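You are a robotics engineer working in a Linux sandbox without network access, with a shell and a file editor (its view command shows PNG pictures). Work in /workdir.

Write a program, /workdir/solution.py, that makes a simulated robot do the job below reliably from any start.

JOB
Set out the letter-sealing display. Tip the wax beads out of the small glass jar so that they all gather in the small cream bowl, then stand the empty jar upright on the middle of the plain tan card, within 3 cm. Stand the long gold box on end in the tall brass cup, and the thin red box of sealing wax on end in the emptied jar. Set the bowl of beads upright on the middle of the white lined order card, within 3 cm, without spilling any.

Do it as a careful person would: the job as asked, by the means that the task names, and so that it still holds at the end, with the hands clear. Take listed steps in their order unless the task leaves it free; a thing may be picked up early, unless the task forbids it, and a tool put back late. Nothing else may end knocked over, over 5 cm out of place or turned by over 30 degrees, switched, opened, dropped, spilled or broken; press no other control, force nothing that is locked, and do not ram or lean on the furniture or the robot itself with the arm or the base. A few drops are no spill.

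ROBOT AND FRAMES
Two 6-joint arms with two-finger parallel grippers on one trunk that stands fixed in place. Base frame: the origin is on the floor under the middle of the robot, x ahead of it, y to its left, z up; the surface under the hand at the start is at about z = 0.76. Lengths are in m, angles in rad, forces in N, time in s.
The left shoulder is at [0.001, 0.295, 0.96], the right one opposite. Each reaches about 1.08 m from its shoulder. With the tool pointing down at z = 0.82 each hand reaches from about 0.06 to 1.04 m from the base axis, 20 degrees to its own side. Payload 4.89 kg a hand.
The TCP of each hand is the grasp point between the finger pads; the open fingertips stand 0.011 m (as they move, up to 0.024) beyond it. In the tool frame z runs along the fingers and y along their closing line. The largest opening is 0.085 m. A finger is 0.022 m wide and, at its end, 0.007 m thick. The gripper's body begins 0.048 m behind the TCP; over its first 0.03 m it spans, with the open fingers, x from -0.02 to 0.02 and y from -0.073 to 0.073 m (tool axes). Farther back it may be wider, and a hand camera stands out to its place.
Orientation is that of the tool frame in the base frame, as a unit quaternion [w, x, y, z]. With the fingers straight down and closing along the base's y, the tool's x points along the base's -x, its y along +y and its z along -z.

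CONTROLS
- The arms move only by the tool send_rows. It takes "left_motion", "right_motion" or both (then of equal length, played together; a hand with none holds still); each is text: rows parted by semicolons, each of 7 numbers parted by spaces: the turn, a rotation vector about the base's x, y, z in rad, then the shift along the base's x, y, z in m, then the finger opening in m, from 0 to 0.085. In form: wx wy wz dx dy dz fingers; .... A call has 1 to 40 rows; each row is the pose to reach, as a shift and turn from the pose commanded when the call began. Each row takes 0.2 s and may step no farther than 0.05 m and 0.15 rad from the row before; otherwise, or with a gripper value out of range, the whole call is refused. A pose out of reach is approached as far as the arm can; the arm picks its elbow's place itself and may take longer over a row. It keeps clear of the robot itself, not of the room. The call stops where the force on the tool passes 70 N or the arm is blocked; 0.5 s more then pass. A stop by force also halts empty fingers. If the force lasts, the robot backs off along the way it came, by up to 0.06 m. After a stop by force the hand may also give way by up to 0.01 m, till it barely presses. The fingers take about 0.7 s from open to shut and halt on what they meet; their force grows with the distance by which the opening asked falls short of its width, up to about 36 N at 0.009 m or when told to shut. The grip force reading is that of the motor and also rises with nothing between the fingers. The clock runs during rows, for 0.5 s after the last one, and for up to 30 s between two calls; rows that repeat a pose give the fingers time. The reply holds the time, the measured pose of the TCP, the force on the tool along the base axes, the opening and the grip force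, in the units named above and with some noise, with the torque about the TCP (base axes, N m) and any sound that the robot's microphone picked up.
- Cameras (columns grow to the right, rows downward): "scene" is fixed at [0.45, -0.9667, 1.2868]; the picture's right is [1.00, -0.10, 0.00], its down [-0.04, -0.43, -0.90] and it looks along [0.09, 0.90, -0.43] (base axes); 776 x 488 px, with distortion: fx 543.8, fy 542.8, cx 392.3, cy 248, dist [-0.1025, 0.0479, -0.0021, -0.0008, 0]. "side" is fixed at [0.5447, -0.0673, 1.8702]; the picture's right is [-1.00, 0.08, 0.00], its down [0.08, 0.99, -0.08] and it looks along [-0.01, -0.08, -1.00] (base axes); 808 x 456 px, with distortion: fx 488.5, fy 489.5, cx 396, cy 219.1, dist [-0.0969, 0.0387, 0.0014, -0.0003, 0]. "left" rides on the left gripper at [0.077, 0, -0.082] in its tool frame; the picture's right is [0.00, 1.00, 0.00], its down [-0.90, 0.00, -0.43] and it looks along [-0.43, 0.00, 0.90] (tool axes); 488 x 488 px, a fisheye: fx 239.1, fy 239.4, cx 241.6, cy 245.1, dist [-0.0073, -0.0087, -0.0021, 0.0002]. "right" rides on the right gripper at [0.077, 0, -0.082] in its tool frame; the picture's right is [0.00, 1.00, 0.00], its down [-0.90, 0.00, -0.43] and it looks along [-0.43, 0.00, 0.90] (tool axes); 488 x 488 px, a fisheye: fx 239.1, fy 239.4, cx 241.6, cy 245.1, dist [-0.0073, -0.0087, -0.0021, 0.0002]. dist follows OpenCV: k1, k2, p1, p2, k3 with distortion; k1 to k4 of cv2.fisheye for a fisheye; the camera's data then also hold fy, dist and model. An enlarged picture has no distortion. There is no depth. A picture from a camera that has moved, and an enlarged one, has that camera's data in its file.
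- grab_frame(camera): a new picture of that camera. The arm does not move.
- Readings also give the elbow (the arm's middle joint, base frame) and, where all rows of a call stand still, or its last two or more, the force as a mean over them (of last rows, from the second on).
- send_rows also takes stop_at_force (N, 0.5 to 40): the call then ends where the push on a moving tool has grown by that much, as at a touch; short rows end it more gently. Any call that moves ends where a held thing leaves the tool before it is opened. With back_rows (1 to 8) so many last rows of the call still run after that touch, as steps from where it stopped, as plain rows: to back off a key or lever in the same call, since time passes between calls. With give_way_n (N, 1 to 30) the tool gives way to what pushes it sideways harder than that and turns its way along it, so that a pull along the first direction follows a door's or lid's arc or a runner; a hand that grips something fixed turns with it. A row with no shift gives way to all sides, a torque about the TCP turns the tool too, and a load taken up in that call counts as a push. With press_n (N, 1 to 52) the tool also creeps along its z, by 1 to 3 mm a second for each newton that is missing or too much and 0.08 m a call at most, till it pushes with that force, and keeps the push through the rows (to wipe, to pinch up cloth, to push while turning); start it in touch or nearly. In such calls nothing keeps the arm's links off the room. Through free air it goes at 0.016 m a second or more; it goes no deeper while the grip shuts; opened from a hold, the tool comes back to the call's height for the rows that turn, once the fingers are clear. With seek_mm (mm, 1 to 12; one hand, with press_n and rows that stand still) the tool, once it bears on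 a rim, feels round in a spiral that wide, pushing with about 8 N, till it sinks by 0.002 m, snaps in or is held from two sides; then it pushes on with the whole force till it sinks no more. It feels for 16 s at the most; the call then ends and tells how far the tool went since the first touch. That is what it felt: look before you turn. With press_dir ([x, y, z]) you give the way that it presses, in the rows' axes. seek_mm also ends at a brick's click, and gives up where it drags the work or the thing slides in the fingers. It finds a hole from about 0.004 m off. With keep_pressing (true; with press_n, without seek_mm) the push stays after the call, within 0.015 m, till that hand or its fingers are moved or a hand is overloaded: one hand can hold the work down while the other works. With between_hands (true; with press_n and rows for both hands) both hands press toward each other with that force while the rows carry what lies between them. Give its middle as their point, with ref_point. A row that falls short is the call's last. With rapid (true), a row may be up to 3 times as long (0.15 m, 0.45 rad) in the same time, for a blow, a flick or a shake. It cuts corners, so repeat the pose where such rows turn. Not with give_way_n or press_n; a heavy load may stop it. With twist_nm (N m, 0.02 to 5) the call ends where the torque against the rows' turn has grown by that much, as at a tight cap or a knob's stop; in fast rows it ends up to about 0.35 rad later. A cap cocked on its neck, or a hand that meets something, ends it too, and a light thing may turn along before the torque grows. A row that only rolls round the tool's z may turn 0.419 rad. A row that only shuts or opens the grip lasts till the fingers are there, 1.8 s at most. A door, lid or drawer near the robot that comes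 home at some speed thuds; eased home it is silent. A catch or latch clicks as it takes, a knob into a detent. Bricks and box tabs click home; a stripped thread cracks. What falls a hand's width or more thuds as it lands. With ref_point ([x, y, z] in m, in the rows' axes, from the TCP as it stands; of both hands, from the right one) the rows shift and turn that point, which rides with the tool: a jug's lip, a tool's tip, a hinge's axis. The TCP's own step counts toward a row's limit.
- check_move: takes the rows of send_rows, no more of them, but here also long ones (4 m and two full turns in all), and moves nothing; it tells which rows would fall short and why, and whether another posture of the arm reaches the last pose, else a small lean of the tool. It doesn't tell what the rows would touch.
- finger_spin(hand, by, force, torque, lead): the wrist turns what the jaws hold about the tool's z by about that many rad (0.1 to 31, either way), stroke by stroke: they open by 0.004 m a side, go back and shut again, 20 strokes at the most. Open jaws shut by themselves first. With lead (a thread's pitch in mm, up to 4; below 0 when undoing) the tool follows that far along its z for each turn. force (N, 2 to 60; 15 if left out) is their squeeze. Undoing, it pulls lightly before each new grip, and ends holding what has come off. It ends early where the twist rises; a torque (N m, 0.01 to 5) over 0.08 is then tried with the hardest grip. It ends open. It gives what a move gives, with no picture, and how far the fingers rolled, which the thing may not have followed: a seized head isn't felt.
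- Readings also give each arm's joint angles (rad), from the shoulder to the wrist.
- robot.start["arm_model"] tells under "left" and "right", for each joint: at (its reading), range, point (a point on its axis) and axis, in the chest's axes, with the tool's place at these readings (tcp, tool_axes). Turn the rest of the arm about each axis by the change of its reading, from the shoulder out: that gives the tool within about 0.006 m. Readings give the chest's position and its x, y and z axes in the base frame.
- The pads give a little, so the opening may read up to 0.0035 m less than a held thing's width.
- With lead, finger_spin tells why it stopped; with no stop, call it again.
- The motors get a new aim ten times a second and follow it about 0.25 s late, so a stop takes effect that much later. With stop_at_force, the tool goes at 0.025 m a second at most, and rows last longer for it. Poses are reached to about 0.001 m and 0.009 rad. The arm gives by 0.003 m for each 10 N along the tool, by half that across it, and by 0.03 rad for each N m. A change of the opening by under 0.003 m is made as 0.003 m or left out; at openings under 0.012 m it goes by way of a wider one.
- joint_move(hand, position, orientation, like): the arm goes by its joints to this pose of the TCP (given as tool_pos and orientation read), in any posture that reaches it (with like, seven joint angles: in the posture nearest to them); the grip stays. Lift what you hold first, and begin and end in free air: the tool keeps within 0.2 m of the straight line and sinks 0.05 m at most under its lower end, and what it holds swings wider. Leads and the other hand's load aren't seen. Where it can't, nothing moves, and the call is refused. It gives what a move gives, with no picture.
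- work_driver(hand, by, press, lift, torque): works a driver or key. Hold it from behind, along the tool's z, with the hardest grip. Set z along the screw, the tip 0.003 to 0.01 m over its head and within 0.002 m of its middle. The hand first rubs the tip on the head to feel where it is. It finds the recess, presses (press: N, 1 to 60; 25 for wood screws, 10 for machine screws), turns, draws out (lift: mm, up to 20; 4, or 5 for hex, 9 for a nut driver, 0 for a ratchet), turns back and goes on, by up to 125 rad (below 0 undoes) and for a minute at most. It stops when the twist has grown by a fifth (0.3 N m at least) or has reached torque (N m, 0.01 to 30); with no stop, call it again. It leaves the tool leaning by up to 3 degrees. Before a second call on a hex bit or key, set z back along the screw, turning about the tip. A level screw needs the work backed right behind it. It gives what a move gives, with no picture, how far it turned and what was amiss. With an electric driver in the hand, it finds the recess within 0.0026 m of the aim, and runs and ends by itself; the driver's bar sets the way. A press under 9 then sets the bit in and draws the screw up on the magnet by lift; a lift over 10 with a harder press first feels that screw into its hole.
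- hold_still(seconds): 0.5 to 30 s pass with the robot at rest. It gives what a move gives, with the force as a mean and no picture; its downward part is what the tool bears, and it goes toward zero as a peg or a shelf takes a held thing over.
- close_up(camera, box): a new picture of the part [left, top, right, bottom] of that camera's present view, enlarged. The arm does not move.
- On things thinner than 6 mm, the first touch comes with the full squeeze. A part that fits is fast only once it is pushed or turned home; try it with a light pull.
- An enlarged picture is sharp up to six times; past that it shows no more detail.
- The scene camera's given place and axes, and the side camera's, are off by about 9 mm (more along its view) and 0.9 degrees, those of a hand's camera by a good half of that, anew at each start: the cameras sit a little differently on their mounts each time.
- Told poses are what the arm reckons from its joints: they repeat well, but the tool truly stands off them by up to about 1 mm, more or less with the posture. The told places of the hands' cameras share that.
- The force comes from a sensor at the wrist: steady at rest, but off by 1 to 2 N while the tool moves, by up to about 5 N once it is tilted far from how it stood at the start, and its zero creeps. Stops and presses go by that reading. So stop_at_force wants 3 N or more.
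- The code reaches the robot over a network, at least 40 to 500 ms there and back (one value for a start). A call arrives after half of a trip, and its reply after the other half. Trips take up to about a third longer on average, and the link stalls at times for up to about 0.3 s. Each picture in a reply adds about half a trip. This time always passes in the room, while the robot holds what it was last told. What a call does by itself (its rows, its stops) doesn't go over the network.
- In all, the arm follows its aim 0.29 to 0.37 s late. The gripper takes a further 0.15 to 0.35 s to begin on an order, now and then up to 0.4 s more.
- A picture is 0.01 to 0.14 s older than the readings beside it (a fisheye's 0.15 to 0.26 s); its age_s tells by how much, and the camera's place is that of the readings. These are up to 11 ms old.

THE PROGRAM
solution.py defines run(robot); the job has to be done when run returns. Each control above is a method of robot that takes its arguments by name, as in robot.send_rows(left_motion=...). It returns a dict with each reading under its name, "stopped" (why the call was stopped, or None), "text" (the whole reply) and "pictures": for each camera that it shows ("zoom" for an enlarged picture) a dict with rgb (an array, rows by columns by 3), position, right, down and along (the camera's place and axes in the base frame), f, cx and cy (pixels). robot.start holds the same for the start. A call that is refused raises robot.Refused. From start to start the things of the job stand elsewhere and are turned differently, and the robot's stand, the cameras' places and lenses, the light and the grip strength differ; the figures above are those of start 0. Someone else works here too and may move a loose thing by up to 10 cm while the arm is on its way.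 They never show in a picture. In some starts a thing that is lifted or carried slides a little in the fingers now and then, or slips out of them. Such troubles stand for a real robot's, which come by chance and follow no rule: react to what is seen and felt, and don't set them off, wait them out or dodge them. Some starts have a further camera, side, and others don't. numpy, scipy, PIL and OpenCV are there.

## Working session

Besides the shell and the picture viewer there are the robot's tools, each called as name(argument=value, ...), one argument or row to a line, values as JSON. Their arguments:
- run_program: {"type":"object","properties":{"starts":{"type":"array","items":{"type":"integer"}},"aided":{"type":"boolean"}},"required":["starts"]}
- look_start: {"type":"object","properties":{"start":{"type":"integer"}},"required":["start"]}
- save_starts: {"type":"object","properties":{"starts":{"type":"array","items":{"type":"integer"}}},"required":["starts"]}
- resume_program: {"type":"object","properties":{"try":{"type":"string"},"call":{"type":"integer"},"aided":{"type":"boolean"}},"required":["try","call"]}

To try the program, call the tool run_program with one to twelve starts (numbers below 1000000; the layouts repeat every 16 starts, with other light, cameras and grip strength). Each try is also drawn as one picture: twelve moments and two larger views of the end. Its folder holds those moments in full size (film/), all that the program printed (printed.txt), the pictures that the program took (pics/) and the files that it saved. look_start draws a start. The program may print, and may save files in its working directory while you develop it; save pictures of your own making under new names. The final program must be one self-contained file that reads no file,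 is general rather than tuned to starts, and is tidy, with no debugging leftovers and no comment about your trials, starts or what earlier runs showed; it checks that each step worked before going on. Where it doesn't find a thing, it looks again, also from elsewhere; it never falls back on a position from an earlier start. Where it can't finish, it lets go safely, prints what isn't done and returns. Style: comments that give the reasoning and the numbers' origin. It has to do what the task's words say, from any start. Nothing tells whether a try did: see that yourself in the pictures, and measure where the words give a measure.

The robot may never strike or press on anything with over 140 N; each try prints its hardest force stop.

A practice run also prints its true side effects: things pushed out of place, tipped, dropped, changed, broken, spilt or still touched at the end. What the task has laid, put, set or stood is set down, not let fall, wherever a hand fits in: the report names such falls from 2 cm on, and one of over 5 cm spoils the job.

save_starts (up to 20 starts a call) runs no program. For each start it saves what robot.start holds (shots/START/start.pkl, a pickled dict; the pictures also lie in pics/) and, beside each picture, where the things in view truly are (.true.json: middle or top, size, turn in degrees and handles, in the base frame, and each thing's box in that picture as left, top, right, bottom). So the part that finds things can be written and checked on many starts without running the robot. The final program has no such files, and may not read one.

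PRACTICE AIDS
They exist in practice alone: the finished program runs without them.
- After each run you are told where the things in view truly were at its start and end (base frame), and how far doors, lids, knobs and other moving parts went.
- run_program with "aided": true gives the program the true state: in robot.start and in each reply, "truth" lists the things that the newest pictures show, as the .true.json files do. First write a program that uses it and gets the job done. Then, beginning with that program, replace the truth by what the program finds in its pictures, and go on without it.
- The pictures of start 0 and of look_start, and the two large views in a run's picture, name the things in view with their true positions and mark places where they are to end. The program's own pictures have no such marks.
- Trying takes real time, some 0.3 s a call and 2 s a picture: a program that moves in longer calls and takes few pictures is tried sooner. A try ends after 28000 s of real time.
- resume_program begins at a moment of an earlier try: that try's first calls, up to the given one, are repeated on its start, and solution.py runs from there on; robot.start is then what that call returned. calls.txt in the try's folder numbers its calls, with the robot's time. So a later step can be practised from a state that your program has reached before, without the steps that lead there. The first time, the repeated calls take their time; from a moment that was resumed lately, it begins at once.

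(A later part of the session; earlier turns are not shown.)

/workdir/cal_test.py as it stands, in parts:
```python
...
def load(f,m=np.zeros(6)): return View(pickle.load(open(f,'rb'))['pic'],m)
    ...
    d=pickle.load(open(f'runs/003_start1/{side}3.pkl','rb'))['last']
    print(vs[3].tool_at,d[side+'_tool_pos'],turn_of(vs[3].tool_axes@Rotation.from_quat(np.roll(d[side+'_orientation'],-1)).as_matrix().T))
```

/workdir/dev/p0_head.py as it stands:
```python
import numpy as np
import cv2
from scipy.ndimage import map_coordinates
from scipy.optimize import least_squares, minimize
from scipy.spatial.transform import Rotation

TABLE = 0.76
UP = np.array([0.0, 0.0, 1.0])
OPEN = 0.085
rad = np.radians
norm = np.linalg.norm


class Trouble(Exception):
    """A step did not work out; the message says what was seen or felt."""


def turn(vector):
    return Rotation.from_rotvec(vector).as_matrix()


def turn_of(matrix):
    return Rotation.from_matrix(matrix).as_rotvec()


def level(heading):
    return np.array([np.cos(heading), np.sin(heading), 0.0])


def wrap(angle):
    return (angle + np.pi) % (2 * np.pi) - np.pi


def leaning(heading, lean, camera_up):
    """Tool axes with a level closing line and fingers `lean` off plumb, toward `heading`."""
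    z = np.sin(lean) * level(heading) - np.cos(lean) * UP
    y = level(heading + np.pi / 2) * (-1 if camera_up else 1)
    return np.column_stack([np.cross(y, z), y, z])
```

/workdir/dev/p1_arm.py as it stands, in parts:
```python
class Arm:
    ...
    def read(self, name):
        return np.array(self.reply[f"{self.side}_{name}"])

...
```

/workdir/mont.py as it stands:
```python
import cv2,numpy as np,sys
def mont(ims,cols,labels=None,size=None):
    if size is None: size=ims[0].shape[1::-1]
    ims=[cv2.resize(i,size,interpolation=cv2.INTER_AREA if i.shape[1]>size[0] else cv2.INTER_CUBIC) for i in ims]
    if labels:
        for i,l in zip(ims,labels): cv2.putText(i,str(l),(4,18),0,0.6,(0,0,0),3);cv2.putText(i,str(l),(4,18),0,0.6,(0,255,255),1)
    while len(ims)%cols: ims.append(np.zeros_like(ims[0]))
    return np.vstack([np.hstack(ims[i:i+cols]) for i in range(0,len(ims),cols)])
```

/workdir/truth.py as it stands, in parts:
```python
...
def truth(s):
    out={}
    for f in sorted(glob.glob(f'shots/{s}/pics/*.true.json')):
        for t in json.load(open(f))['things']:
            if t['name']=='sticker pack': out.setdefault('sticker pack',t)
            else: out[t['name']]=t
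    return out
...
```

```bash
cd /workdir
python3 -c "
import pickle,glob
from mont import *
fs=sorted(glob.glob('runs/00[45]*/survey.pkl'))
ims=[];lab=[]
for f in fs:
    d=pickle.load(open(f,'rb'))
    s='left' if len(ims)%2 else 'right'
    ims.append(d[s][4]['rgb'][:330,:,::-1].copy()); lab.append(f.split('/')[1][4:]+s[0])
cv2.imwrite('v/a.png',mont(ims[:12],4,lab))
"
```

```text
(no output)
```

View /workdir/v/a.png

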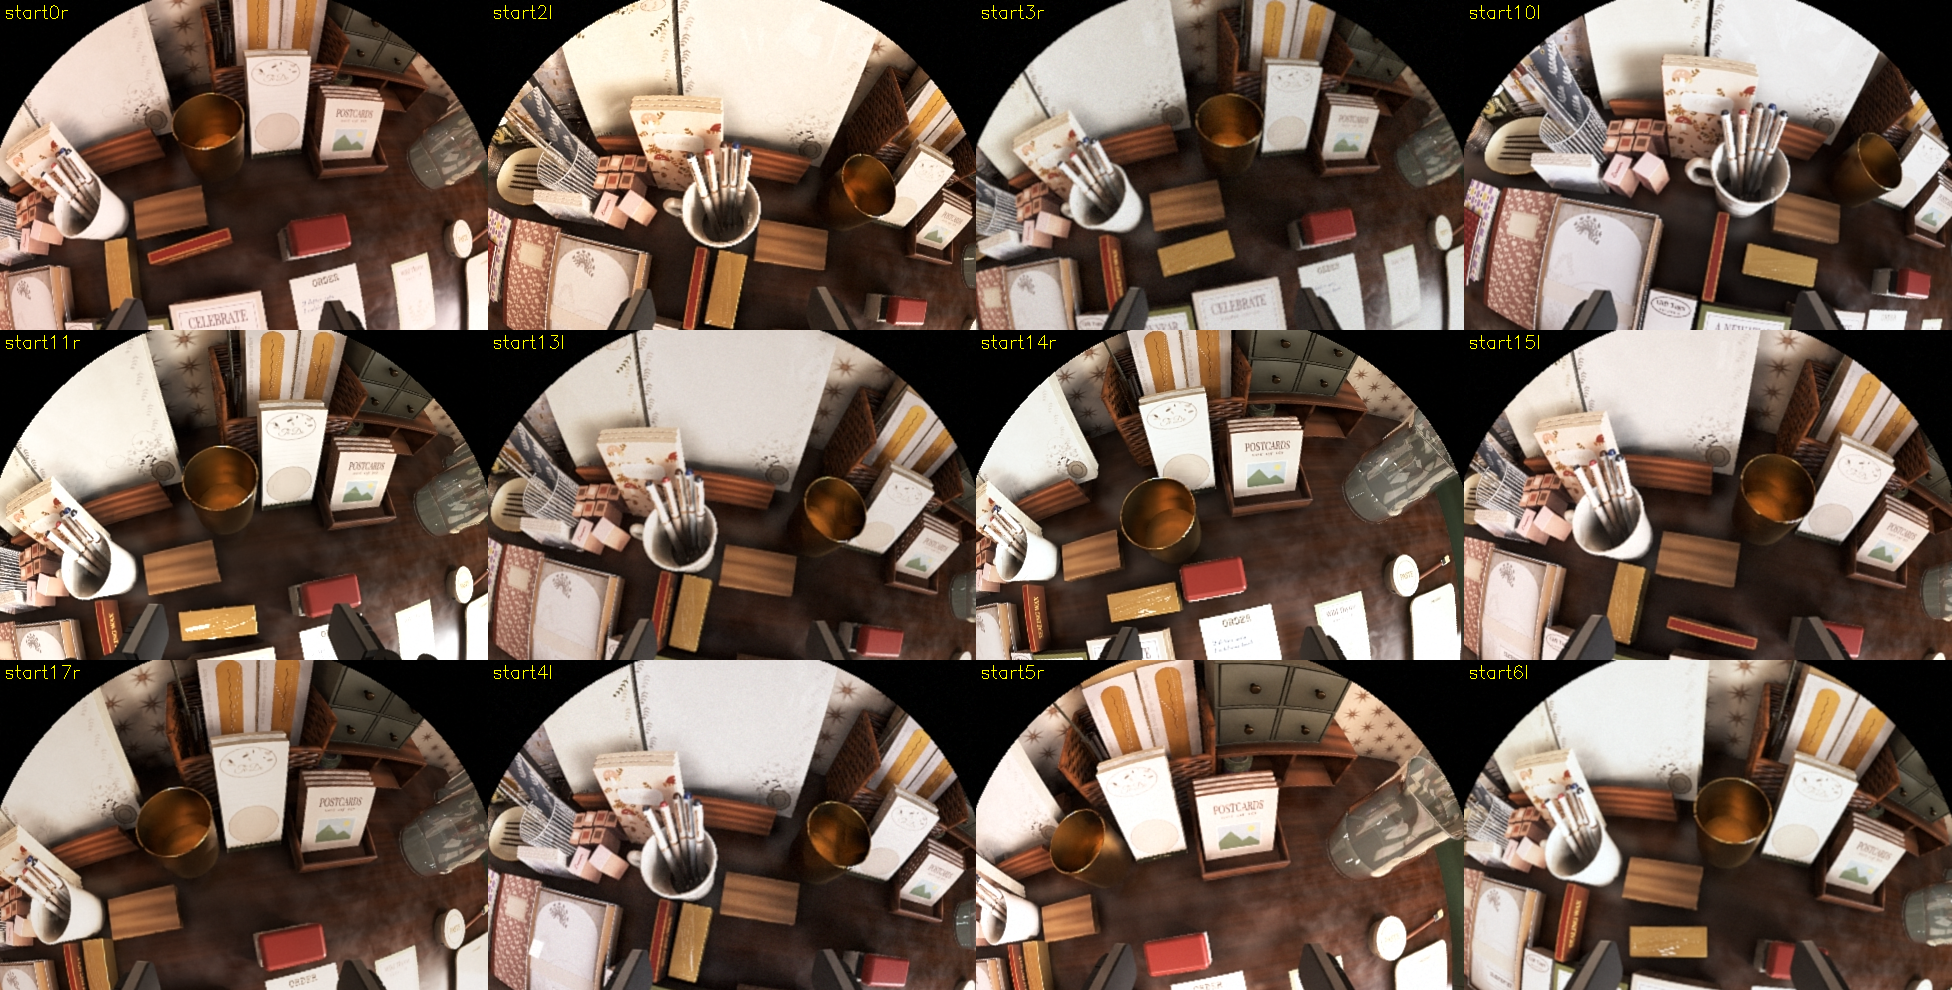

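```bash
cd /workdir; cat > dev/p2_view.py <<'E'

# ---------------------------------------------------------------- the hand's shape

def tip_reach(opening):
    """How far the fingertips stand beyond the TCP: they swing on a 57.5 mm link (11 to 24 mm)."""
    return np.sqrt(0.0575 ** 2 - (opening / 2 - 0.0055) ** 2) - 0.033


def hand_balls(opening, pads=True):
    """The gripper as balls (x, y, z, radius) in the tool frame, from its stated sizes and pictures."""
    tip, half = tip_reach(opening), opening / 2
    side = [(0, half + 0.008, tip - 0.041, 0.013), (0, half + 0.019, tip - 0.053, 0.015),
            (0, half / 2 + 0.038, -0.052, 0.016), (0, half / 2 + 0.012, -0.05, 0.018), (0, 0.048, -0.08, 0.021)]
    if pads:
        side += [(x, half + 0.0035, tip - s, 0.0065) for x in (-0.006, 0, 0.006) for s in (0.005, 0.013, 0.021, 0.029)]
    middle = [(0, 0, -0.082, 0.03), (0, 0, -0.118, 0.04), (0, 0, -0.155, 0.04), (0, 0, -0.195, 0.045),
              (-0.04, 0, -0.103, 0.024), (0.08, 0, -0.102, 0.022)]
    return np.array(side + [(x, -y, z, r) for x, y, z, r in side] + middle)


def placed(balls, p, R):
    return np.column_stack([balls[:, :3] @ R.T + p, balls[:, 3]])


NO_BALLS = np.zeros((0, 4))


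# ---------------------------------------------------------------- pictures

def camera_pose(picture):
    u, _, vt = np.linalg.svd(np.column_stack([picture["right"], picture["down"], picture["along"]]))
    return np.array(picture["position"], float), u @ vt


class View:
    """One picture of a hand's camera: a fisheye picture, or an enlarged one free of distortion."""

    def __init__(self, picture, camera_in_tool, mount, opening, held=NO_BALLS):
        self.rgb = picture["rgb"].astype(np.float32)
        self.told = camera_pose(picture)
        self.tool_axes = self.told[1] @ camera_in_tool[1].T
        self.tool_at = self.told[0] - self.tool_axes @ camera_in_tool[0]
        self.focal = np.array([picture["f"], picture.get("fy", picture["f"])])
        self.middle = np.array([picture["cx"], picture["cy"]])
        self.bend = np.array(picture["dist"]) if picture.get("model") == "fisheye" else None
        self.hiding = np.vstack([hand_balls(opening)[:-1], held])
        self.set_mount(mount)
        self.mask()

    def set_mount(self, mount):
        """Correct the told pose by a turn and a shift in the camera's own axes."""
        self.R = self.told[1] @ turn(mount[:3])
        self.eye = self.told[0] + self.told[1] @ mount[3:]

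    def mask(self):
        """Mark the pixels that show the room: not the lens's rim, the gripper or what it holds."""
        rows, columns = self.rgb.shape[:2]
        grid = np.dstack(np.meshgrid(np.arange(0.5, columns, 2), np.arange(0.5, rows, 2)))
        balls = placed(self.hiding, self.tool_at - self.eye, self.tool_axes)
        edge = np.sqrt(np.maximum(norm(balls[:, :3], axis=1) ** 2 - (balls[:, 3] + 0.002) ** 2, 0))
        free = np.all(self.own_ray(grid) @ (balls[:, :3] @ self.R).T < edge, axis=-1)
        if self.bend is not None:
            free &= norm(grid - [columns / 2, rows / 2], axis=-1) < 0.485 * columns
        self.free = cv2.resize(free.astype(np.float32), (columns, rows), interpolation=cv2.INTER_NEAREST)

    def stretch(self, angle):
        a2, k = angle * angle, self.bend
        return 1 + a2 * (k[0] + a2 * (k[1] + a2 * (k[2] + a2 * k[3])))

    def pixel(self, points):
        q = (points - self.eye) @ self.R
        if self.bend is None:
            return q[..., :2] / np.maximum(q[..., 2:], 1e-4) * self.focal + self.middle
        out = np.hypot(q[..., 0], q[..., 1]) + 1e-12
        angle = np.minimum(np.arctan2(out, q[..., 2]), 1.5)
        return q[..., :2] * (angle * self.stretch(angle) / out)[..., None] * self.focal + self.middle

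    def own_ray(self, pixels):
        m = (np.asarray(pixels, float) - self.middle) / self.focal
        out = np.hypot(m[..., 0], m[..., 1]) + 1e-12
        angle = np.arctan(out)
        if self.bend is not None:
            for _ in range(6):
                angle = out / self.stretch(angle)
        return np.concatenate([m * (np.sin(angle) / out)[..., None], np.cos(angle)[..., None]], -1)

    def at_pixels(self, pixels, blur=0.0):
        """Colours at a 2-d array of pixel places, and whether each shows the room."""
        image = cv2.GaussianBlur(self.rgb, (0, 0), blur) if blur > 0.3 else self.rgb
        u, v = (np.ascontiguousarray(pixels[..., k], np.float32) for k in (0, 1))
        return cv2.remap(image, u, v, cv2.INTER_LINEAR), cv2.remap(self.free, u, v, cv2.INTER_LINEAR) > 0.99

    def colours(self, points):
        return self.at_pixels(self.pixel(points))

    def plan(self, grid, z):
        """The picture redrawn from straight above, true to scale for whatever lies at height z."""
        coarse = np.dstack([grid.coarse, np.full(grid.coarse.shape[:2], z)])
        pixels = cv2.resize(self.pixel(coarse).astype(np.float32), grid.shape[::-1])
        rgb, free = self.at_pixels(pixels, 0.4 * grid.cell * self.focal[0] / max(self.eye[2] - z, 0.08))
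        free[:3], free[-3:], free[:, :3], free[:, -3:] = False, False, False, False
        return rgb, free


class Grid:
    """Square cells on the table; rows run along x, columns along y."""

    def __init__(self, low, high, cell):
        self.cell = cell
        blocks = np.ceil((np.array(high) - low) / (4 * cell)).astype(int)
        self.shape = tuple(4 * blocks)
        lay = lambda n, size: np.dstack(np.meshgrid(*[low[k] + (np.arange(n[k]) + 0.5) * size for k in (0, 1)],
                                                    indexing="ij"))
        self.xy, self.coarse = lay(self.shape, cell), lay(blocks, 4 * cell)

    def distance(self, place):
        return np.hypot(self.xy[..., 0] - place[0], self.xy[..., 1] - place[1]).astype(np.float32)


def calibrate(views):
    """Find how a hand's camera really sits: rays to the same mark in two pictures have to meet."""
    sift, marks, pairs = cv2.SIFT_create(contrastThreshold=0.015), [], []
    for view in views:
        room = cv2.erode(view.free, np.ones((21, 21))).astype(np.uint8)
        keys, looks = sift.detectAndCompute(view.rgb.mean(2).astype(np.uint8), room)
        if len(keys) < 10:
            raise Trouble("a hand's camera shows nothing to go by")
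        # OpenCV's SIFT reports places a quarter pixel too far right and down.
        marks.append((view.own_ray(np.array([k.pt for k in keys]) - 0.25), np.sqrt(looks / looks.sum(1)[:, None])))
    for i, j in combinations(range(len(views)), 2):
        alike = marks[i][1] @ marks[j][1].T
        best = alike.argmax(1)
        gaps = 1 + np.partition(-alike, 1, axis=1)[:, :2]
        good = (alike.argmax(0)[best] == np.arange(len(best))) & (gaps[:, 0] < 0.72 * gaps[:, 1])
        pairs += [(i, j, *marks[i][0][k], *marks[j][0][best[k]]) for k in np.nonzero(good)[0]]
    pairs = np.array(pairs)
    first, second = pairs[:, :2].T.astype(int)

    def misses(mount):
        for view in views:
            view.set_mount(mount)
        axes, eyes = np.array([v.R for v in views]), np.array([v.eye for v in views])
        a = np.einsum("nij,nj->ni", axes[first], pairs[:, 2:5])
        b = np.einsum("nij,nj->ni", axes[second], pairs[:, 5:8])
        base, n = eyes[second] - eyes[first], np.cross(a, b)
        size = norm(n, axis=1) + 1e-9
        along_a, along_b = ((np.cross(base, ray) * n).sum(1) / size ** 2 for ray in (b, a))
        return (base * n).sum(1) / size / np.hypot(along_a, along_b), eyes[first, 2] + along_a * a[:, 2]

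    # A match is good to about half a pixel (0.002 rad); mounts are off by up to about 0.02 rad and 0.02 m.
    mount = np.zeros(6)
    for limit in (0.06, 0.015, 0.006, 0.004):
        miss, height = misses(mount)
        kept = (abs(miss) < limit) & (abs(height - TABLE - 0.1) < 0.15)
        if kept.sum() < 100:
            raise Trouble("too few marks to calibrate a hand's camera")
        mount = least_squares(lambda m: np.concatenate([misses(m)[0][kept] / 0.002, m / 0.03]), mount,
                              loss="soft_l1", f_scale=limit / 0.008, x_scale=0.01).x
    for view in views:
        view.set_mount(mount)
        view.mask()
    return mount


def relief(views):
    """Points on whatever stands on the table: the height at which all views of a cell agree."""
    grid = Grid((0.16, -0.56), (1.12, 0.56), 0.0025)
    mean = lambda image: cv2.blur(image, (5, 5))
    near = [grid.distance(view.eye) < 0.33 for view in views]
    best, height, sharp = (np.zeros(grid.shape, np.float32) for _ in range(3))
    for z in np.arange(TABLE, TABLE + 0.18, 0.005):
        total, squares, count = (np.zeros(grid.shape, np.float32) for _ in range(3))
        for view, close in zip(views, near):
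            rgb, free = view.plan(grid, z)
            seen = close & (cv2.erode(free.astype(np.uint8), np.ones((7, 7))) > 0)
            grey = np.sqrt(0.5 * (rgb[..., 0] + rgb[..., 1]))
            detail = grey - mean(grey)
            detail *= seen / np.sqrt(np.abs(mean(detail * detail)) + 0.15 ** 2)
            total, squares, count = total + detail, squares + detail * detail, count + seen
        # Mean correlation over all pairs of views; few views agree by chance, so they count for less.
        agree = (total * total - squares) / (count * (count - 1) + 4)
        score = mean(agree)
        better = score > best
        best[better], height[better], sharp[better] = score[better], z, agree[better]
    sure = (best > 0.36) & (sharp > 0.25)
    # Single cells are chance matches: keep those that have neighbours at much the same height.
    shifts = [(a, b) for a in range(-2, 3) for b in range(-2, 3)]
    company = sum(np.roll(sure, s, (0, 1)) & (abs(np.roll(height, s, (0, 1)) - height) < 0.008) for s in shifts)
    sure &= (company >= 5) & (height > TABLE + 0.008)
    return np.column_stack([grid.xy[sure], height[sure]])

E
sed -i 's/^import numpy as np/from itertools import combinations\n\nimport numpy as np/' dev/p0_head.py
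cat > ds.py <<'E'
import pickle,glob,os,time,sys
for f in ['p0_head','p2_view']: exec(open(f'dev/{f}.py').read())
from mont import mont
np.set_printoptions(precision=4,suppress=True,linewidth=170)
FS=sorted(glob.glob('runs/00[45]*/survey.pkl'))
def cam_in_tool(st,side):
    c,R=camera_pose(st['pictures'][side]); T=Rotation.from_quat(np.roll(st[side+'_orientation'],-1)).as_matrix()
    return T.T@(c-st[side+'_tool_pos']),T.T@R
def get(f):
    d=pickle.load(open(f,'rb')); vs=[]; c=f.replace('survey.pkl','mounts.pkl')
    ms=pickle.load(open(c,'rb')) if os.path.exists(c) else {}
    for side in('right','left'):
        v=[View(p,cam_in_tool(d['start'],side),ms.get(side,np.zeros(6)),OPEN) for p in d[side]]
        if side not in ms: ms[side]=calibrate(v); print(f,side,ms[side],cam_in_tool(d['start'],side)[0])
        vs+=v
    pickle.dump(ms,open(c,'wb'))
    return vs,d['truth']
E
cat > t1.py <<'E'
from ds import *
st={}
for f in FS:
    vs,T=get(f)
    for n,z,r in[('gold sticker box',.791,.012),('sealing wax box',.806,.003),('kraft card',.761,.025),('order card',.761,.04),('small bowl',.809,.035),('wooden stamp block',.78,.02),('brass cup',.859,.025),('wax bead jar',.79,.015)]:
        if n not in T: continue
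        c=T[n].get('centre',T[n].get('top')); g=np.linspace(-r,r,7)
        P=np.dstack([*np.meshgrid(c[0]+g,c[1]+g),np.full((7,7),z)])
        for v in vs:
            if norm(v.eye[:2]-c[:2])>.25: continue
            rgb,ok=v.colours(P)
            if ok.all(): m=np.median(rgb.reshape(-1,3),0); st.setdefault(n,[]).append([m[0],m[1]/m[0],m[2]/m[0],m[2]/m[1]])
for n,a in st.items(): print(n,len(a),'\n',np.percentile(a,[0,5,50,95,100],axis=0).T.round(2).tolist())
vs,T=get(FS[6]); t=time.time(); P=relief(vs); print(time.time()-t,len(P))
im=np.full((960,1120,3),128,np.uint8); col=cv2.applyColorMap(np.arange(256,dtype=np.uint8)[None],cv2.COLORMAP_TURBO)[0]
for x,y,z in P: cv2.circle(im,(int((.56-y)*1000),int((1.12-x)*1000)),1,col[min(255,int((z-.76)/.18*255))].tolist(),-1)
mk=(vs[4].rgb*(.4+.6*vs[4].free[...,None]))[...,::-1].astype(np.uint8); mk2=(vs[8].rgb*(.4+.6*vs[8].free[...,None]))[...,::-1].astype(np.uint8)
cv2.imwrite('v/a.png',np.hstack([im,np.vstack([mk,mk2])[:960]]))
E
python3 t1.py | cut -c1-150 | tail -26
```

```text
runs/005_start4/survey.pkl left [-0.0023 -0.005  -0.0008 -0.      0.0002 -0.0019] [ 0.0764 -0.0004 -0.0823]
runs/005_start5/survey.pkl right [-0.006   0.0032  0.0067  0.001   0.0028 -0.0019] [ 0.0768  0.0003 -0.0808]
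runs/005_start5/survey.pkl left [ 0.0046 -0.0144 -0.0085  0.0054  0.0041 -0.0047] [ 0.0773 -0.0005 -0.0823]
runs/005_start6/survey.pkl right [-0.0008 -0.0091  0.0103  0.0024  0.0029  0.0004] [ 0.0773  0.0004 -0.0811]
runs/005_start6/survey.pkl left [ 0.0053  0.0044 -0.0014 -0.0005  0.0058  0.006 ] [ 0.0762  0.0005 -0.0823]
runs/005_start7/survey.pkl right [-0.0017  0.0056  0.0099  0.0048 -0.0001 -0.0043] [ 0.0772 -0.     -0.0811]
runs/005_start7/survey.pkl left [-0.0035  0.0037 -0.002   0.0028  0.0047  0.0074] [ 0.0767  0.0006 -0.0826]
runs/005_start9/survey.pkl right [-0.0057  0.002  -0.0008 -0.0029  0.0082 -0.0092] [ 0.0779 -0.0001 -0.0808]
runs/005_start9/survey.pkl left [ 0.0006 -0.0025  0.0101  0.0041  0.0005  0.0043] [ 0.0763  0.0003 -0.0825]
gold sticker box 74 
 [[133.85, 155.11, 189.31, 232.18, 241.88], [0.66, 0.68, 0.74, 0.8, 0.82], [0.34, 0.35, 0.4, 0.47, 0.51], [0.5, 0.51, 0.55, 0.59, 0.62]]
sealing wax box 70 
 [[95.5, 112.06, 135.18, 164.12, 171.2], [0.3, 0.3, 0.34, 0.43, 0.52], [0.2, 0.21, 0.25, 0.38, 0.5], [0.62, 0.65, 0.74, 0.9, 0.96]]
kraft card 106 
 [[187.03, 198.24, 231.48, 254.82, 255.0], [0.75, 0.8, 0.88, 0.95, 1.0], [0.51, 0.56, 0.66, 0.78, 0.85], [0.68, 0.7, 0.76, 0.82, 0.86]]
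order card 55 
 [[201.38, 219.42, 243.09, 254.88, 254.93], [0.93, 0.94, 1.0, 1.04, 1.06], [0.89, 0.9, 1.0, 1.04, 1.06], [0.95, 0.96, 0.99, 1.01, 1.02]]
small bowl 61 
 [[121.94, 158.0, 216.27, 254.31, 254.93], [0.78, 0.8, 0.89, 1.0, 1.01], [0.57, 0.62, 0.74, 0.94, 0.98], [0.73, 0.74, 0.82, 0.94, 0.98]]
wooden stamp block 66 
 [[100.96, 108.81, 138.21, 173.53, 193.06], [0.58, 0.6, 0.65, 0.69, 0.72], [0.36, 0.36, 0.42, 0.47, 0.5], [0.58, 0.61, 0.64, 0.69, 0.73]]
brass cup 49 
 [[37.28, 44.71, 73.38, 93.05, 103.69], [0.46, 0.47, 0.52, 0.58, 0.59], [0.08, 0.08, 0.12, 0.18, 0.2], [0.16, 0.17, 0.23, 0.31, 0.35]]
wax bead jar 39 
 [[68.92, 80.16, 102.47, 132.57, 200.86], [0.34, 0.39, 0.5, 0.69, 0.85], [0.3, 0.37, 0.45, 0.6, 0.82], [0.82, 0.86, 0.91, 0.97, 1.01]]
2.8799889087677 7184
```

View /workdir/v/a.png

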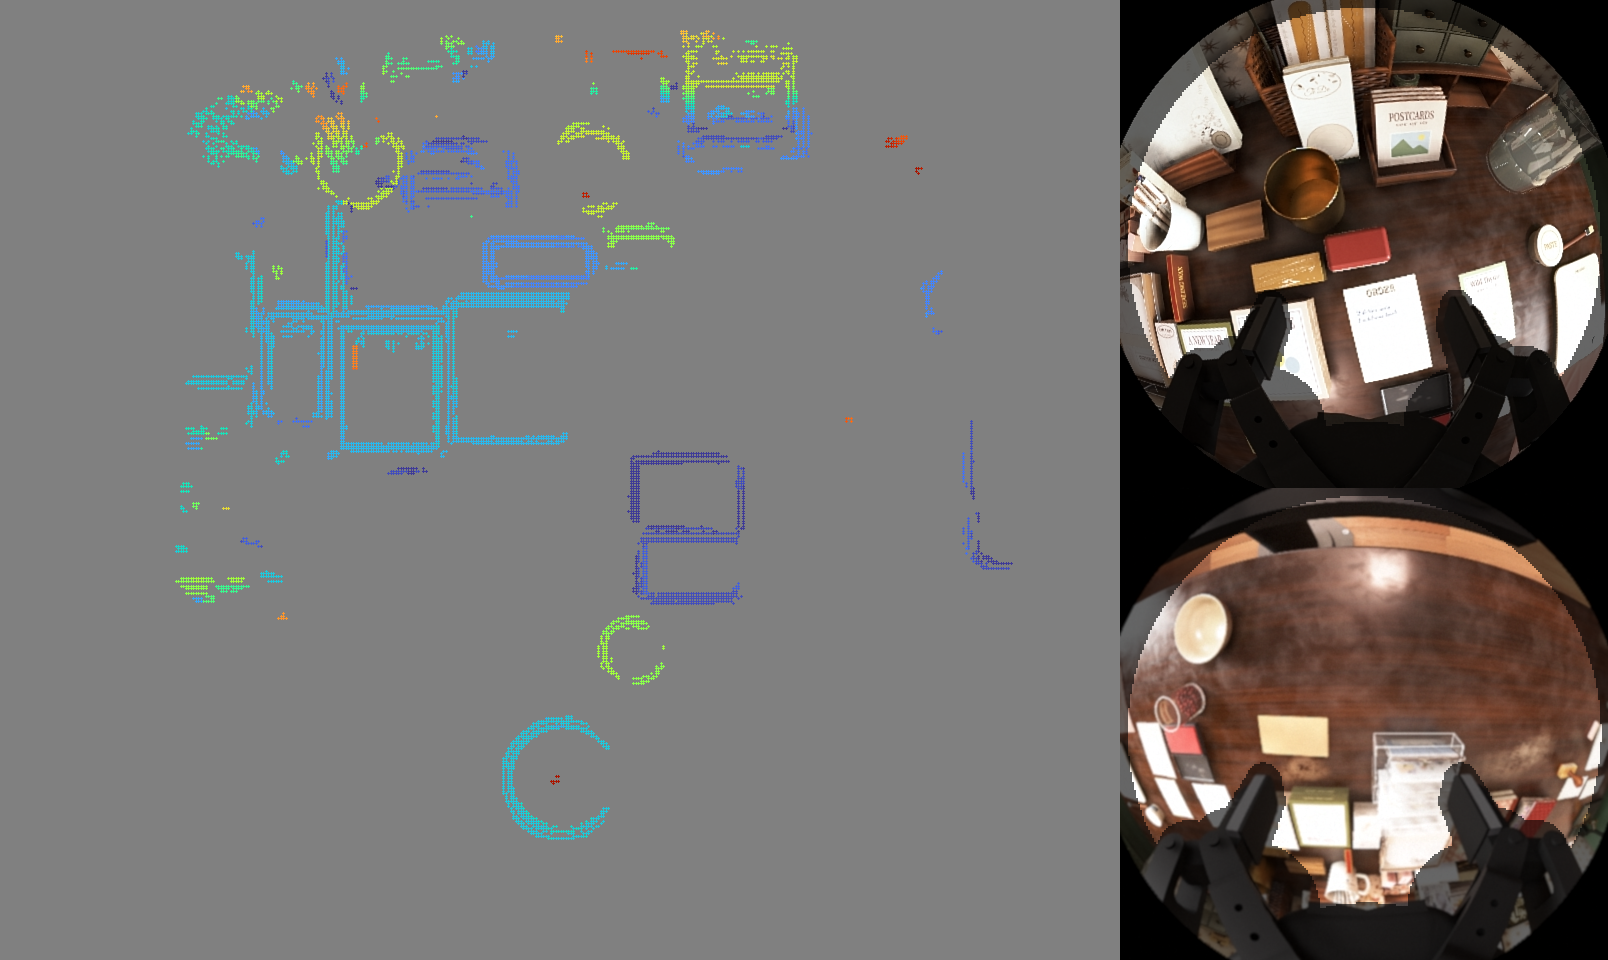

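```bash
cd /workdir; cat > dev/p3_find.py <<'E'

# ---------------------------------------------------------------- finding things

class Kind:
    """What a thing looks like from above: the outline of its top, that top's height and its colour.

    size is (radius,) for a rim or (length, width) for a flat top. A thin rim shows as a bright line,
    any other outline as a step down to the dark table. tint holds the least red level and the ranges
    of green/red and of blue/green, wide enough for the cameras' casts.
    """

    def __init__(self, name, size, height, tint, thin=False, inked=False):
        self.name, self.size, self.height, self.tint, self.thin, self.inked = name, size, height, tint, thin, inked
        self.round = len(size) == 1
        if self.round:
            self.normals = np.array([level(a) for a in np.linspace(0, 2 * np.pi, 96, endpoint=False)])
            self.outline = size[0] * self.normals
            self.sides = np.arange(96) // 24
        else:
            rows = []
            for side in range(4):
                out, along = level(side * np.pi / 2), level((side + 1) * np.pi / 2)
                half = size[1 - side % 2] / 2 - 0.002
                rows += [(*(out * size[side % 2] / 2 + along * s), *out, side)
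                         for s in np.linspace(-half, half, int(8 + 2 * half / 0.005))]
            self.outline, self.normals, self.sides = np.split(np.array(rows), [3, 6], axis=1)
            self.sides = self.sides.ravel()
        self.inside = np.array([self.outline * share for share in (0.15, 0.3, 0.45, 0.6, 0.72)])

    def tinted(self, rgb):
        """0 to 1: how well each colour suits this thing."""
        least, green, blue = self.tint
        r, g, b = (rgb[..., k] + 1 for k in range(3))
        within = lambda x, span: np.clip(1 - np.maximum(span[0] - x, x - span[1]) / 0.07, 0, 1)
        return np.clip((r - 0.7 * least) / (0.3 * least), 0, 1) * within(g / r, green) * within(b / g, blue)


GOLD, RED = (110, (0.67, 0.88), (0.42, 0.63)), (70, (0.2, 0.5), (0.55, 1.05))
JAR = Kind("glass jar", (0.0305,), 0.085, (1, (0.0, 1.1), (0.6, 1.15)), thin=True)
BOWL = Kind("cream bowl", (0.0555,), 0.049, (120, (0.76, 1.02), (0.68, 0.98)))
CUP = Kind("brass cup", (0.0426,), 0.099, (25, (0.42, 0.68), (0.0, 0.42)), thin=True)
TAN_CARD = Kind("tan card", (0.127, 0.076), 0.001, (150, (0.74, 1.0), (0.64, 0.87)))
ORDER_CARD = Kind("order card", (0.148, 0.105), 0.001, (170, (0.88, 1.1), (0.9, 1.08)), inked=True)
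# A box may lie on either of its long faces.
GOLD_BOX = [Kind("gold box", (0.1, 0.038), 0.031, GOLD), Kind("gold box", (0.1, 0.031), 0.038, GOLD)]
RED_BOX = [Kind("red box", (0.108, 0.014), 0.046, RED), Kind("red box", (0.108, 0.046), 0.014, RED)]


class Thing:
    """A kind at a pose: `top` is the middle of its outline, `axes` are its length, width and up."""

    def __init__(self, kind, top, axes=np.eye(3), score=0.0):
        self.kind, self.top, self.axes, self.score = kind, np.array(top, float), axes, score

    def world(self, points):
        return points @ self.axes.T + self.top

    def moved(self, shift, spin=np.zeros(3)):
        return Thing(self.kind, self.top + shift, turn(spin) @ self.axes, self.score)

    def carried(self, p, R):
        """From the tool frame to the base frame, with the tool at (p, R)."""
        return Thing(self.kind, R @ self.top + p, R @ self.axes, self.score)

    def in_hand(self, p, R):
        return self.carried(-R.T @ p, R.T)

    def apart(self, other):
        """The most that a point of the outline lies off the other one's, whichever way round."""
        gaps = norm(self.world(self.kind.outline)[:, None] - other.world(other.kind.outline), axis=-1)
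        ends = abs(self.axes[:, 0] @ other.axes[:, 1]) * self.kind.size[0] / 2
        coarse = gaps.min(1).max() - 0.003
        return max(norm(self.top - other.top), coarse, 0 if self.kind.round else ends)

    def skin(self):
        """Points on its outside, about a centimetre apart."""
        depths = np.linspace(0, self.kind.height, int(self.kind.height / 0.01) + 2)
        return self.world(np.vstack([self.kind.outline[::2] - d * UP for d in depths]))


def brightness(rgb):
    """Red and green tell all these things from the table; the root evens out bright and dim light."""
    return np.sqrt(0.6 * rgb[..., 0] + 0.4 * rgb[..., 1] + 4)


def edge_fields(kind, grey):
    """Unit-size edge directions, and the weights with which an outline of given normals reads them."""
    grey = cv2.GaussianBlur(grey, (0, 0), 0.8)
    slope = lambda image, axis: np.gradient(image, axis=axis)
    gx, gy = slope(grey, 0), slope(grey, 1)
    if kind.thin:
        fields = -np.dstack([slope(gx, 0), np.sqrt(2, dtype=np.float32) * slope(gx, 1), slope(gy, 1)])
        return fields / np.sqrt((fields ** 2).sum(2, keepdims=True) + 0.1 ** 2)
    fields = -np.dstack([gx, gy])
    return fields / np.sqrt((fields ** 2).sum(2, keepdims=True) + 0.3 ** 2)


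def candidates(kind, views, grid, count):
    """The places where a kind's outline and colour best match the views, all redrawn at its height."""
    z = TABLE + kind.height
    total, weight = 0, 0
    for view in views:
        rgb, free = view.plan(grid, z)
        # A view counts less the more it looks from the side, where a thing's flanks blur its outline.
        share = cv2.erode(free.astype(np.float32), np.ones((5, 5))) / (
            1 + (grid.distance(view.eye) / (0.7 * float(view.eye[2] - z))) ** 4)
        total = total + np.dstack([edge_fields(kind, brightness(rgb)), kind.tinted(rgb)]) * share[..., None]
        weight = weight + share
    layers = cv2.split((total / (weight + 0.03)[..., None]).astype(np.float32))
    reach = int(norm(kind.outline, axis=1).max() / grid.cell) + 2

    def summed(layer, points, values):
        kernel = np.zeros((2 * reach + 1,) * 2, np.float32)
        np.add.at(kernel, tuple(np.rint(points[:, :2] / grid.cell).astype(int).T + reach), values / len(points))
        return cv2.filter2D(layer, -1, kernel, borderType=cv2.BORDER_CONSTANT)

    best, yaws = np.full(grid.shape, -9.0), np.zeros(grid.shape)
    for yaw in [0.0] if kind.round else rad(np.arange(0, 180, 4)):
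        R = turn(yaw * UP)
        nx, ny = (kind.normals @ R.T).T[:2]
        reads = [nx * nx, np.sqrt(2) * nx * ny, ny * ny] if kind.thin else [nx, ny]
        score = sum(summed(layer, kind.outline @ R.T, read) for layer, read in zip(layers, reads))
        score += 0.4 * summed(layers[-1], kind.inside.reshape(-1, 3) @ R.T, 1.0)
        yaws[score > best], best = yaw, np.maximum(score, best)
    found = []
    for _ in range(count):
        cell = np.unravel_index(best.argmax(), grid.shape)
        found.append(Thing(kind, [*grid.xy[cell], z], turn(yaws[cell] * UP)))
        best[grid.distance(grid.xy[cell]) < 0.015] = -9
    return found


def edges(thing, view, reach):
    """Search across the outline for its edge: pixels, their normals, metres per pixel, and flags."""
    kind, step = thing.kind, 0.00025
    points, normals = thing.world(kind.outline), kind.normals @ thing.axes.T
    metres = norm(thing.top - view.eye) / view.focal[0]
    width = max(metres, 0.0005)
    gap = int(round((max(1.5 * width, 0.002 if kind is CUP else 0.003) if kind.thin else 1.3 * width) / step))
    count = int(reach / step)
    offsets = np.arange(-count - gap, count + gap + 1) * step
    rgb, free = view.colours(points[:, None] + offsets[:, None] * normals[:, None])
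    grey = cv2.GaussianBlur(brightness(rgb), (0, 0), sigmaX=0.5 * width / step, sigmaY=0.5)
    inner, here, outer = grey[:, :-2 * gap], grey[:, gap:-gap], grey[:, 2 * gap:]
    answer = here - 0.5 * (inner + outer) - 0.25 * abs(inner - outer) if kind.thin else inner - outer
    offsets = offsets[gap:-gap]
    pick = (answer * (1 - 0.4 * (offsets / reach) ** 2)).argmax(1)
    rows = np.arange(len(points))
    # The middle of the peak, to less than a step.
    near = np.clip(answer - 0.7 * answer[rows, pick][:, None], 1e-9, None) * (abs(offsets - offsets[pick, None]) < 0.0015)
    spots = points + ((near @ offsets) / near.sum(1))[:, None] * normals
    pixels = view.pixel(spots)
    tangent = view.pixel(spots + 0.001 * np.cross(thing.axes[:, 2], normals)) - pixels
    across = tangent[:, ::-1] * [1, -1] / norm(tangent, axis=1, keepdims=True)
    seen = free.all(1)
    return pixels, across, metres, seen, seen & (answer[rows, pick] > (0.25 if kind.thin else 0.7))


ON_TABLE = np.eye(6)[[0, 1, 5]]


def fit(thing, views, freedoms=ON_TABLE, reaches=(0.005, 0.0025, 0.002)):
    """Pull the outline onto the edges in the views and score it from 0 to 1.

    Each freedom is a shift and a turn. The score is the share of the outline that lies on an edge,
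    with extra weight on its worst quarter, lowered where the colour inside is wrong.
    """
    kind = thing.kind
    for reach in reaches:
        found = [edges(thing, view, reach) for view in views]

        def misses(x):
            points = thing.moved(*np.split(x @ freedoms, 2)).world(kind.outline)
            return np.array([((view.pixel(points) - f[0]) * f[1]).sum(1) * f[2] for view, f in zip(views, found)])

        seen, sharp = (np.array([f[k] for f in found]) for k in (3, 4))
        if sharp.sum() < 12:
            return Thing(kind, thing.top, thing.axes)
        stiff = np.where(norm(freedoms[:, 3:], axis=1) > 0, 2.0, 30.0)
        x = least_squares(lambda x: np.concatenate([misses(x)[sharp] / 0.0005, x * stiff]), np.zeros(len(freedoms)),
                          loss="cauchy", f_scale=reach / 0.002, x_scale=1 / stiff).x
        # The bowl is hand-made and some 2 mm out of round.
        hit = sharp & (abs(misses(x)) < (0.002 if kind is BOWL else 0.0012))
        thing = thing.moved(*np.split(x @ freedoms, 2))
    shares = [hit[:, kind.sides == k].sum() / seen[:, kind.sides == k].sum()
              for k in range(4) if seen[:, kind.sides == k].sum() >= 4]
    if len(shares) < 3:
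        return thing.moved(0)
    colour, ink = [], []
    for view in views:
        rgb, free = view.colours(thing.world(kind.inside))
        if free.sum() > 20:
            colour.append(kind.tinted(rgb)[free].mean())
            ink.append(inked(thing, view) if kind.inked else 1.0)
    thing.score = (0.7 * np.mean(shares) + 0.3 * min(shares)) * min(1.0, 2 * seen.any(0).mean())
    thing.score *= (0.3 + 0.7 * min(1.0, np.mean(colour) / 0.6)) * np.mean(ink) if colour else 0.0
    return thing


def inked(thing, view):
    """1 for a card with rules and writing on it, 0.3 for a blank one."""
    half = np.array(thing.kind.size) / 2 - 0.008
    x, y = np.meshgrid(*[np.arange(-h, h, 0.001) for h in half])
    rgb, free = view.colours(thing.world(np.dstack([x, y, 0 * x])))
    grey = cv2.GaussianBlur(rgb.mean(2), (0, 0), 1.0)
    paper = cv2.morphologyEx(grey, cv2.MORPH_CLOSE, np.ones((11, 11)))
    marks = (grey < 0.95 * paper) & (cv2.erode(free.astype(np.uint8), np.ones((15, 15))) > 0)
    return 0.3 + 0.7 * min(1.0, marks.mean() / 0.01)


def find(kinds, views, near=None, within=0.15):
    """The best match for a thing, on the whole table or near a place; None if there is none."""
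    grid = Grid((0.12, -0.62), (1.16, 0.56), 0.002) if near is None else \
        Grid(near[:2] - within - 0.08, near[:2] + within + 0.08, 0.002)
    found = []
    for kind in kinds if isinstance(kinds, list) else [kinds]:
        for thing in candidates(kind, views, grid, 4):
            if near is None or norm(thing.top[:2] - near[:2]) < within:
                showing = [v for v in views if v.colours(thing.world(kind.outline)[None])[1].mean() > 0.4]
                showing.sort(key=lambda v: norm(v.eye[:2] - thing.top[:2]))
                found += [fit(thing, showing[:3])] if showing else []
    found.sort(key=lambda thing: -thing.score)
    #DBG
    find.all = found
    #END
    return found[0] if found and found[0].score > 0.55 else None

E
sed -i "s/\['p0_head','p2_view'\]/['p0_head','p2_view','p3_find']/" ds.py
cat > t2.py <<'E'
from ds import *
K=[('wax bead jar',JAR),('small bowl',BOWL),('brass cup',CUP),('kraft card',TAN_CARD),('order card',ORDER_CARD),('gold sticker box',GOLD_BOX),('sealing wax box',RED_BOX)]
for f in FS:
    vs,T=get(f); s=f.split('/')[1][9:].ljust(3); t0=time.time()
    for n,k in K:
        find(k,vs); c=np.array(T[n].get('centre',T[n].get('top')))
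        good=[t for t in find.all if norm(t.top[:2]-c[:2])<.01]; bad=[t for t in find.all if norm(t.top[:2]-c[:2])>=.01]
        alt=[t for t in good if t.kind is not good[0].kind]
        s+=' |'+n[:2]+(' %.2f %4.1f %4.1f'%(good[0].score,*((good[0].top-c)[:2]*1000)) if good else ' MISS')+' /%.2f'%(bad[0].score if bad else 0)+(' a%.1f'%alt[0].score if alt else '')
    print(s,'%.0fs'%(time.time()-t0),flush=True)
E
python3 t2.py
```

```text
0   |wa 0.75 -1.2  0.4 /0.26 |sm 0.90 -0.1  0.5 /0.54 |br 0.69 -0.3  0.4 /0.22 |kr 1.00 -1.3  0.3 /0.46 |or 0.81 -0.2 -0.2 /0.39 |go 1.00 -1.6 -0.2 /0.39 a0.5 |se 0.84 -1.0  0.1 /0.44 13s
2   |wa 0.74 -1.3 -1.2 /0.29 |sm 0.98  0.0 -0.8 /0.49 |br 0.63 -0.3 -1.4 /0.21 |kr 0.95 -0.4 -1.1 /0.44 |or 0.55 -0.4 -0.8 /0.47 |go 0.58 -0.8 -1.3 /0.53 a0.5 |se 0.80 -0.2 -0.9 /0.46 13s
3   |wa 0.45 -0.2 -0.1 /0.16 |sm 1.00  0.7 -0.7 /0.59 |br 0.53  0.9 -0.8 /0.19 |kr 0.91 -0.2  0.5 /0.43 |or 0.62  0.6 -1.5 /0.31 |go 0.70  0.5 -0.8 /0.51 a0.4 |se 0.80 -0.8 -0.5 /0.39 14s
10  |wa 1.00 -0.8 -0.2 /0.26 |sm 0.99 -0.5 -0.3 /0.47 |br 0.80  0.4 -0.2 /0.16 |kr 1.00 -0.7  0.2 /0.47 |or 0.92 -0.5  0.3 /0.39 |go 0.85 -0.6  0.1 /0.33 a0.4 |se 0.73 -0.5  0.3 /0.41 13s
11  |wa 0.42 -2.2  0.1 /0.38 |sm 0.80 -1.2 -0.0 /0.53 |br 0.60  0.3  0.8 /0.21 |kr 0.52 -0.8 -1.3 /0.41 |or 0.62 -0.7 -0.1 /0.31 |go 0.75 -1.2 -0.2 /0.62 a0.5 |se 0.68 -0.7 -1.9 /0.39 14s
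13  |wa 0.91 -0.3  0.1 /0.25 |sm 1.00  0.0  0.4 /0.60 |br 0.70 -0.8 -0.2 /0.18 |kr 0.97  0.2  0.1 /0.40 |or 0.76 -2.1  0.7 /0.32 |go 0.67 -0.7 -0.9 /0.31 a0.4 |se 0.65 -0.4 -0.0 /0.43 14s
14  |wa 0.72 -0.9  1.4 /0.13 |sm 0.92 -0.1  0.6 /0.58 |br 0.63 -0.3  2.2 /0.13 |kr 0.74  0.5 -0.5 /0.43 |or 0.87 -1.2  1.5 /0.45 |go 0.69 -1.0 -0.1 /0.46 a0.5 |se 0.47 -0.4  0.5 /0.34 14s
15  |wa 0.97 -1.4 -0.6 /0.27 |sm 1.00 -0.1 -1.2 /0.48 |br 0.57  0.8 -0.7 /0.19 |kr 0.88 -0.8  0.1 /0.41 |or 0.99 -1.8 -0.9 /0.38 |go 0.66 -0.2  0.1 /0.38 a0.4 |se 0.69 -0.8 -0.5 /0.40 14s
17  |wa 1.00 -0.3  0.3 /0.32 |sm 0.93  0.5  0.6 /0.55 |br 0.65 -0.0  0.5 /0.20 |kr 1.00  1.0  0.0 /0.44 |or 0.97 -1.0  0.5 /0.41 |go 0.80  1.0 -0.1 /0.34 a0.4 |se 0.77  1.0  0.2 /0.40 14s
4   |wa 0.95 -1.6 -0.4 /0.35 |sm 0.93 -0.4 -0.5 /0.50 |br 0.71  0.8  0.6 /0.21 |kr 0.83 -0.4 -0.1 /0.40 |or 0.81 -1.0  0.4 /0.33 |go 0.53 -1.5 -0.5 /0.34 a0.4 |se 0.83 -1.1 -0.6 /0.43 14s
5   |wa 0.82 -2.1  0.6 /0.21 |sm 0.93 -0.3 -0.0 /0.51 |br 0.71 -0.1 -0.3 /0.14 |kr 0.71 -1.8 -0.4 /0.46 |or 0.51 -0.3 -1.0 /0.30 |go 0.62 -2.6  0.5 /0.30 a0.5 |se 0.49 -2.7 -0.3 /0.48 15s
6   |wa 0.93 -1.6  0.1 /0.22 |sm 0.97  1.5 -1.8 /0.50 |br 0.77  1.1  0.4 /0.14 |kr 0.95  0.5 -0.9 /0.46 |or 0.69  0.0 -0.3 /0.32 |go 0.81  0.6  0.2 /0.50 a0.4 |se 0.55 -0.7  0.6 /0.48 14s
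7   |wa 0.98 -2.0 -1.0 /0.22 |sm 0.91  0.4 -0.1 /0.63 |br 0.72  0.1 -0.3 /0.20 |kr 1.00 -0.4 -0.0 /0.44 |or 0.55 -1.9  0.2 /0.37 |go 0.79 -0.7  0.0 /0.40 a0.4 |se 0.90 -0.2 -0.2 /0.45 15s
9   |wa 0.85 -1.6 -0.3 /0.32 |sm 0.96 -0.8 -0.0 /0.48 |br 0.63  1.6  1.1 /0.20 |kr 0.76  0.1  0.2 /0.42 |or 0.62 -0.3  1.1 /0.27 |go 0.71  0.2 -0.5 /0.37 a0.5 |se 0.61  0.2 -0.2 /0.45 15s
```

```bash
cd /workdir; cat > t3.py <<'E'
from ds import *
def draw(t,v,half=.09):
    g=Grid(t.top[:2]-half,t.top[:2]+half,half/150); rgb,fr=v.plan(g,t.top[2]); im=np.ascontiguousarray((rgb*(.5+.5*fr[...,None]))[::-1,::-1,::-1].astype(np.uint8))
    for p in t.world(t.kind.outline):
        q=(t.top[:2]+half-p[:2])/g.cell; cv2.circle(im,(int(q[1]),int(q[0])),1,(0,255,0),-1)
    return im
if __name__=='__main__':
  ims=[];lab=[]
  for i,k,idx in[(12,BOWL,1),(4,GOLD_BOX,1),(4,JAR,0),(4,TAN_CARD,0),(10,RED_BOX,0),(10,RED_BOX,1),(9,GOLD_BOX,0),(1,ORDER_CARD,1)]:
    vs,T=get(FS[i]); find(k,vs); t=find.all[idx]
    sh=[v for v in vs if v.colours(t.world(t.kind.outline)[None])[1].mean()>.4]; sh.sort(key=lambda v:norm(v.eye[:2]-t.top[:2]))
    for v in sh[:3]: ims.append(draw(t,v)); lab.append('%s %.2f'%(t.kind.name,t.score))
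  cv2.imwrite('v/a.png',mont(ims,6,lab,(280,280)))
E
python3 t3.py
```

```text
(no output)
```

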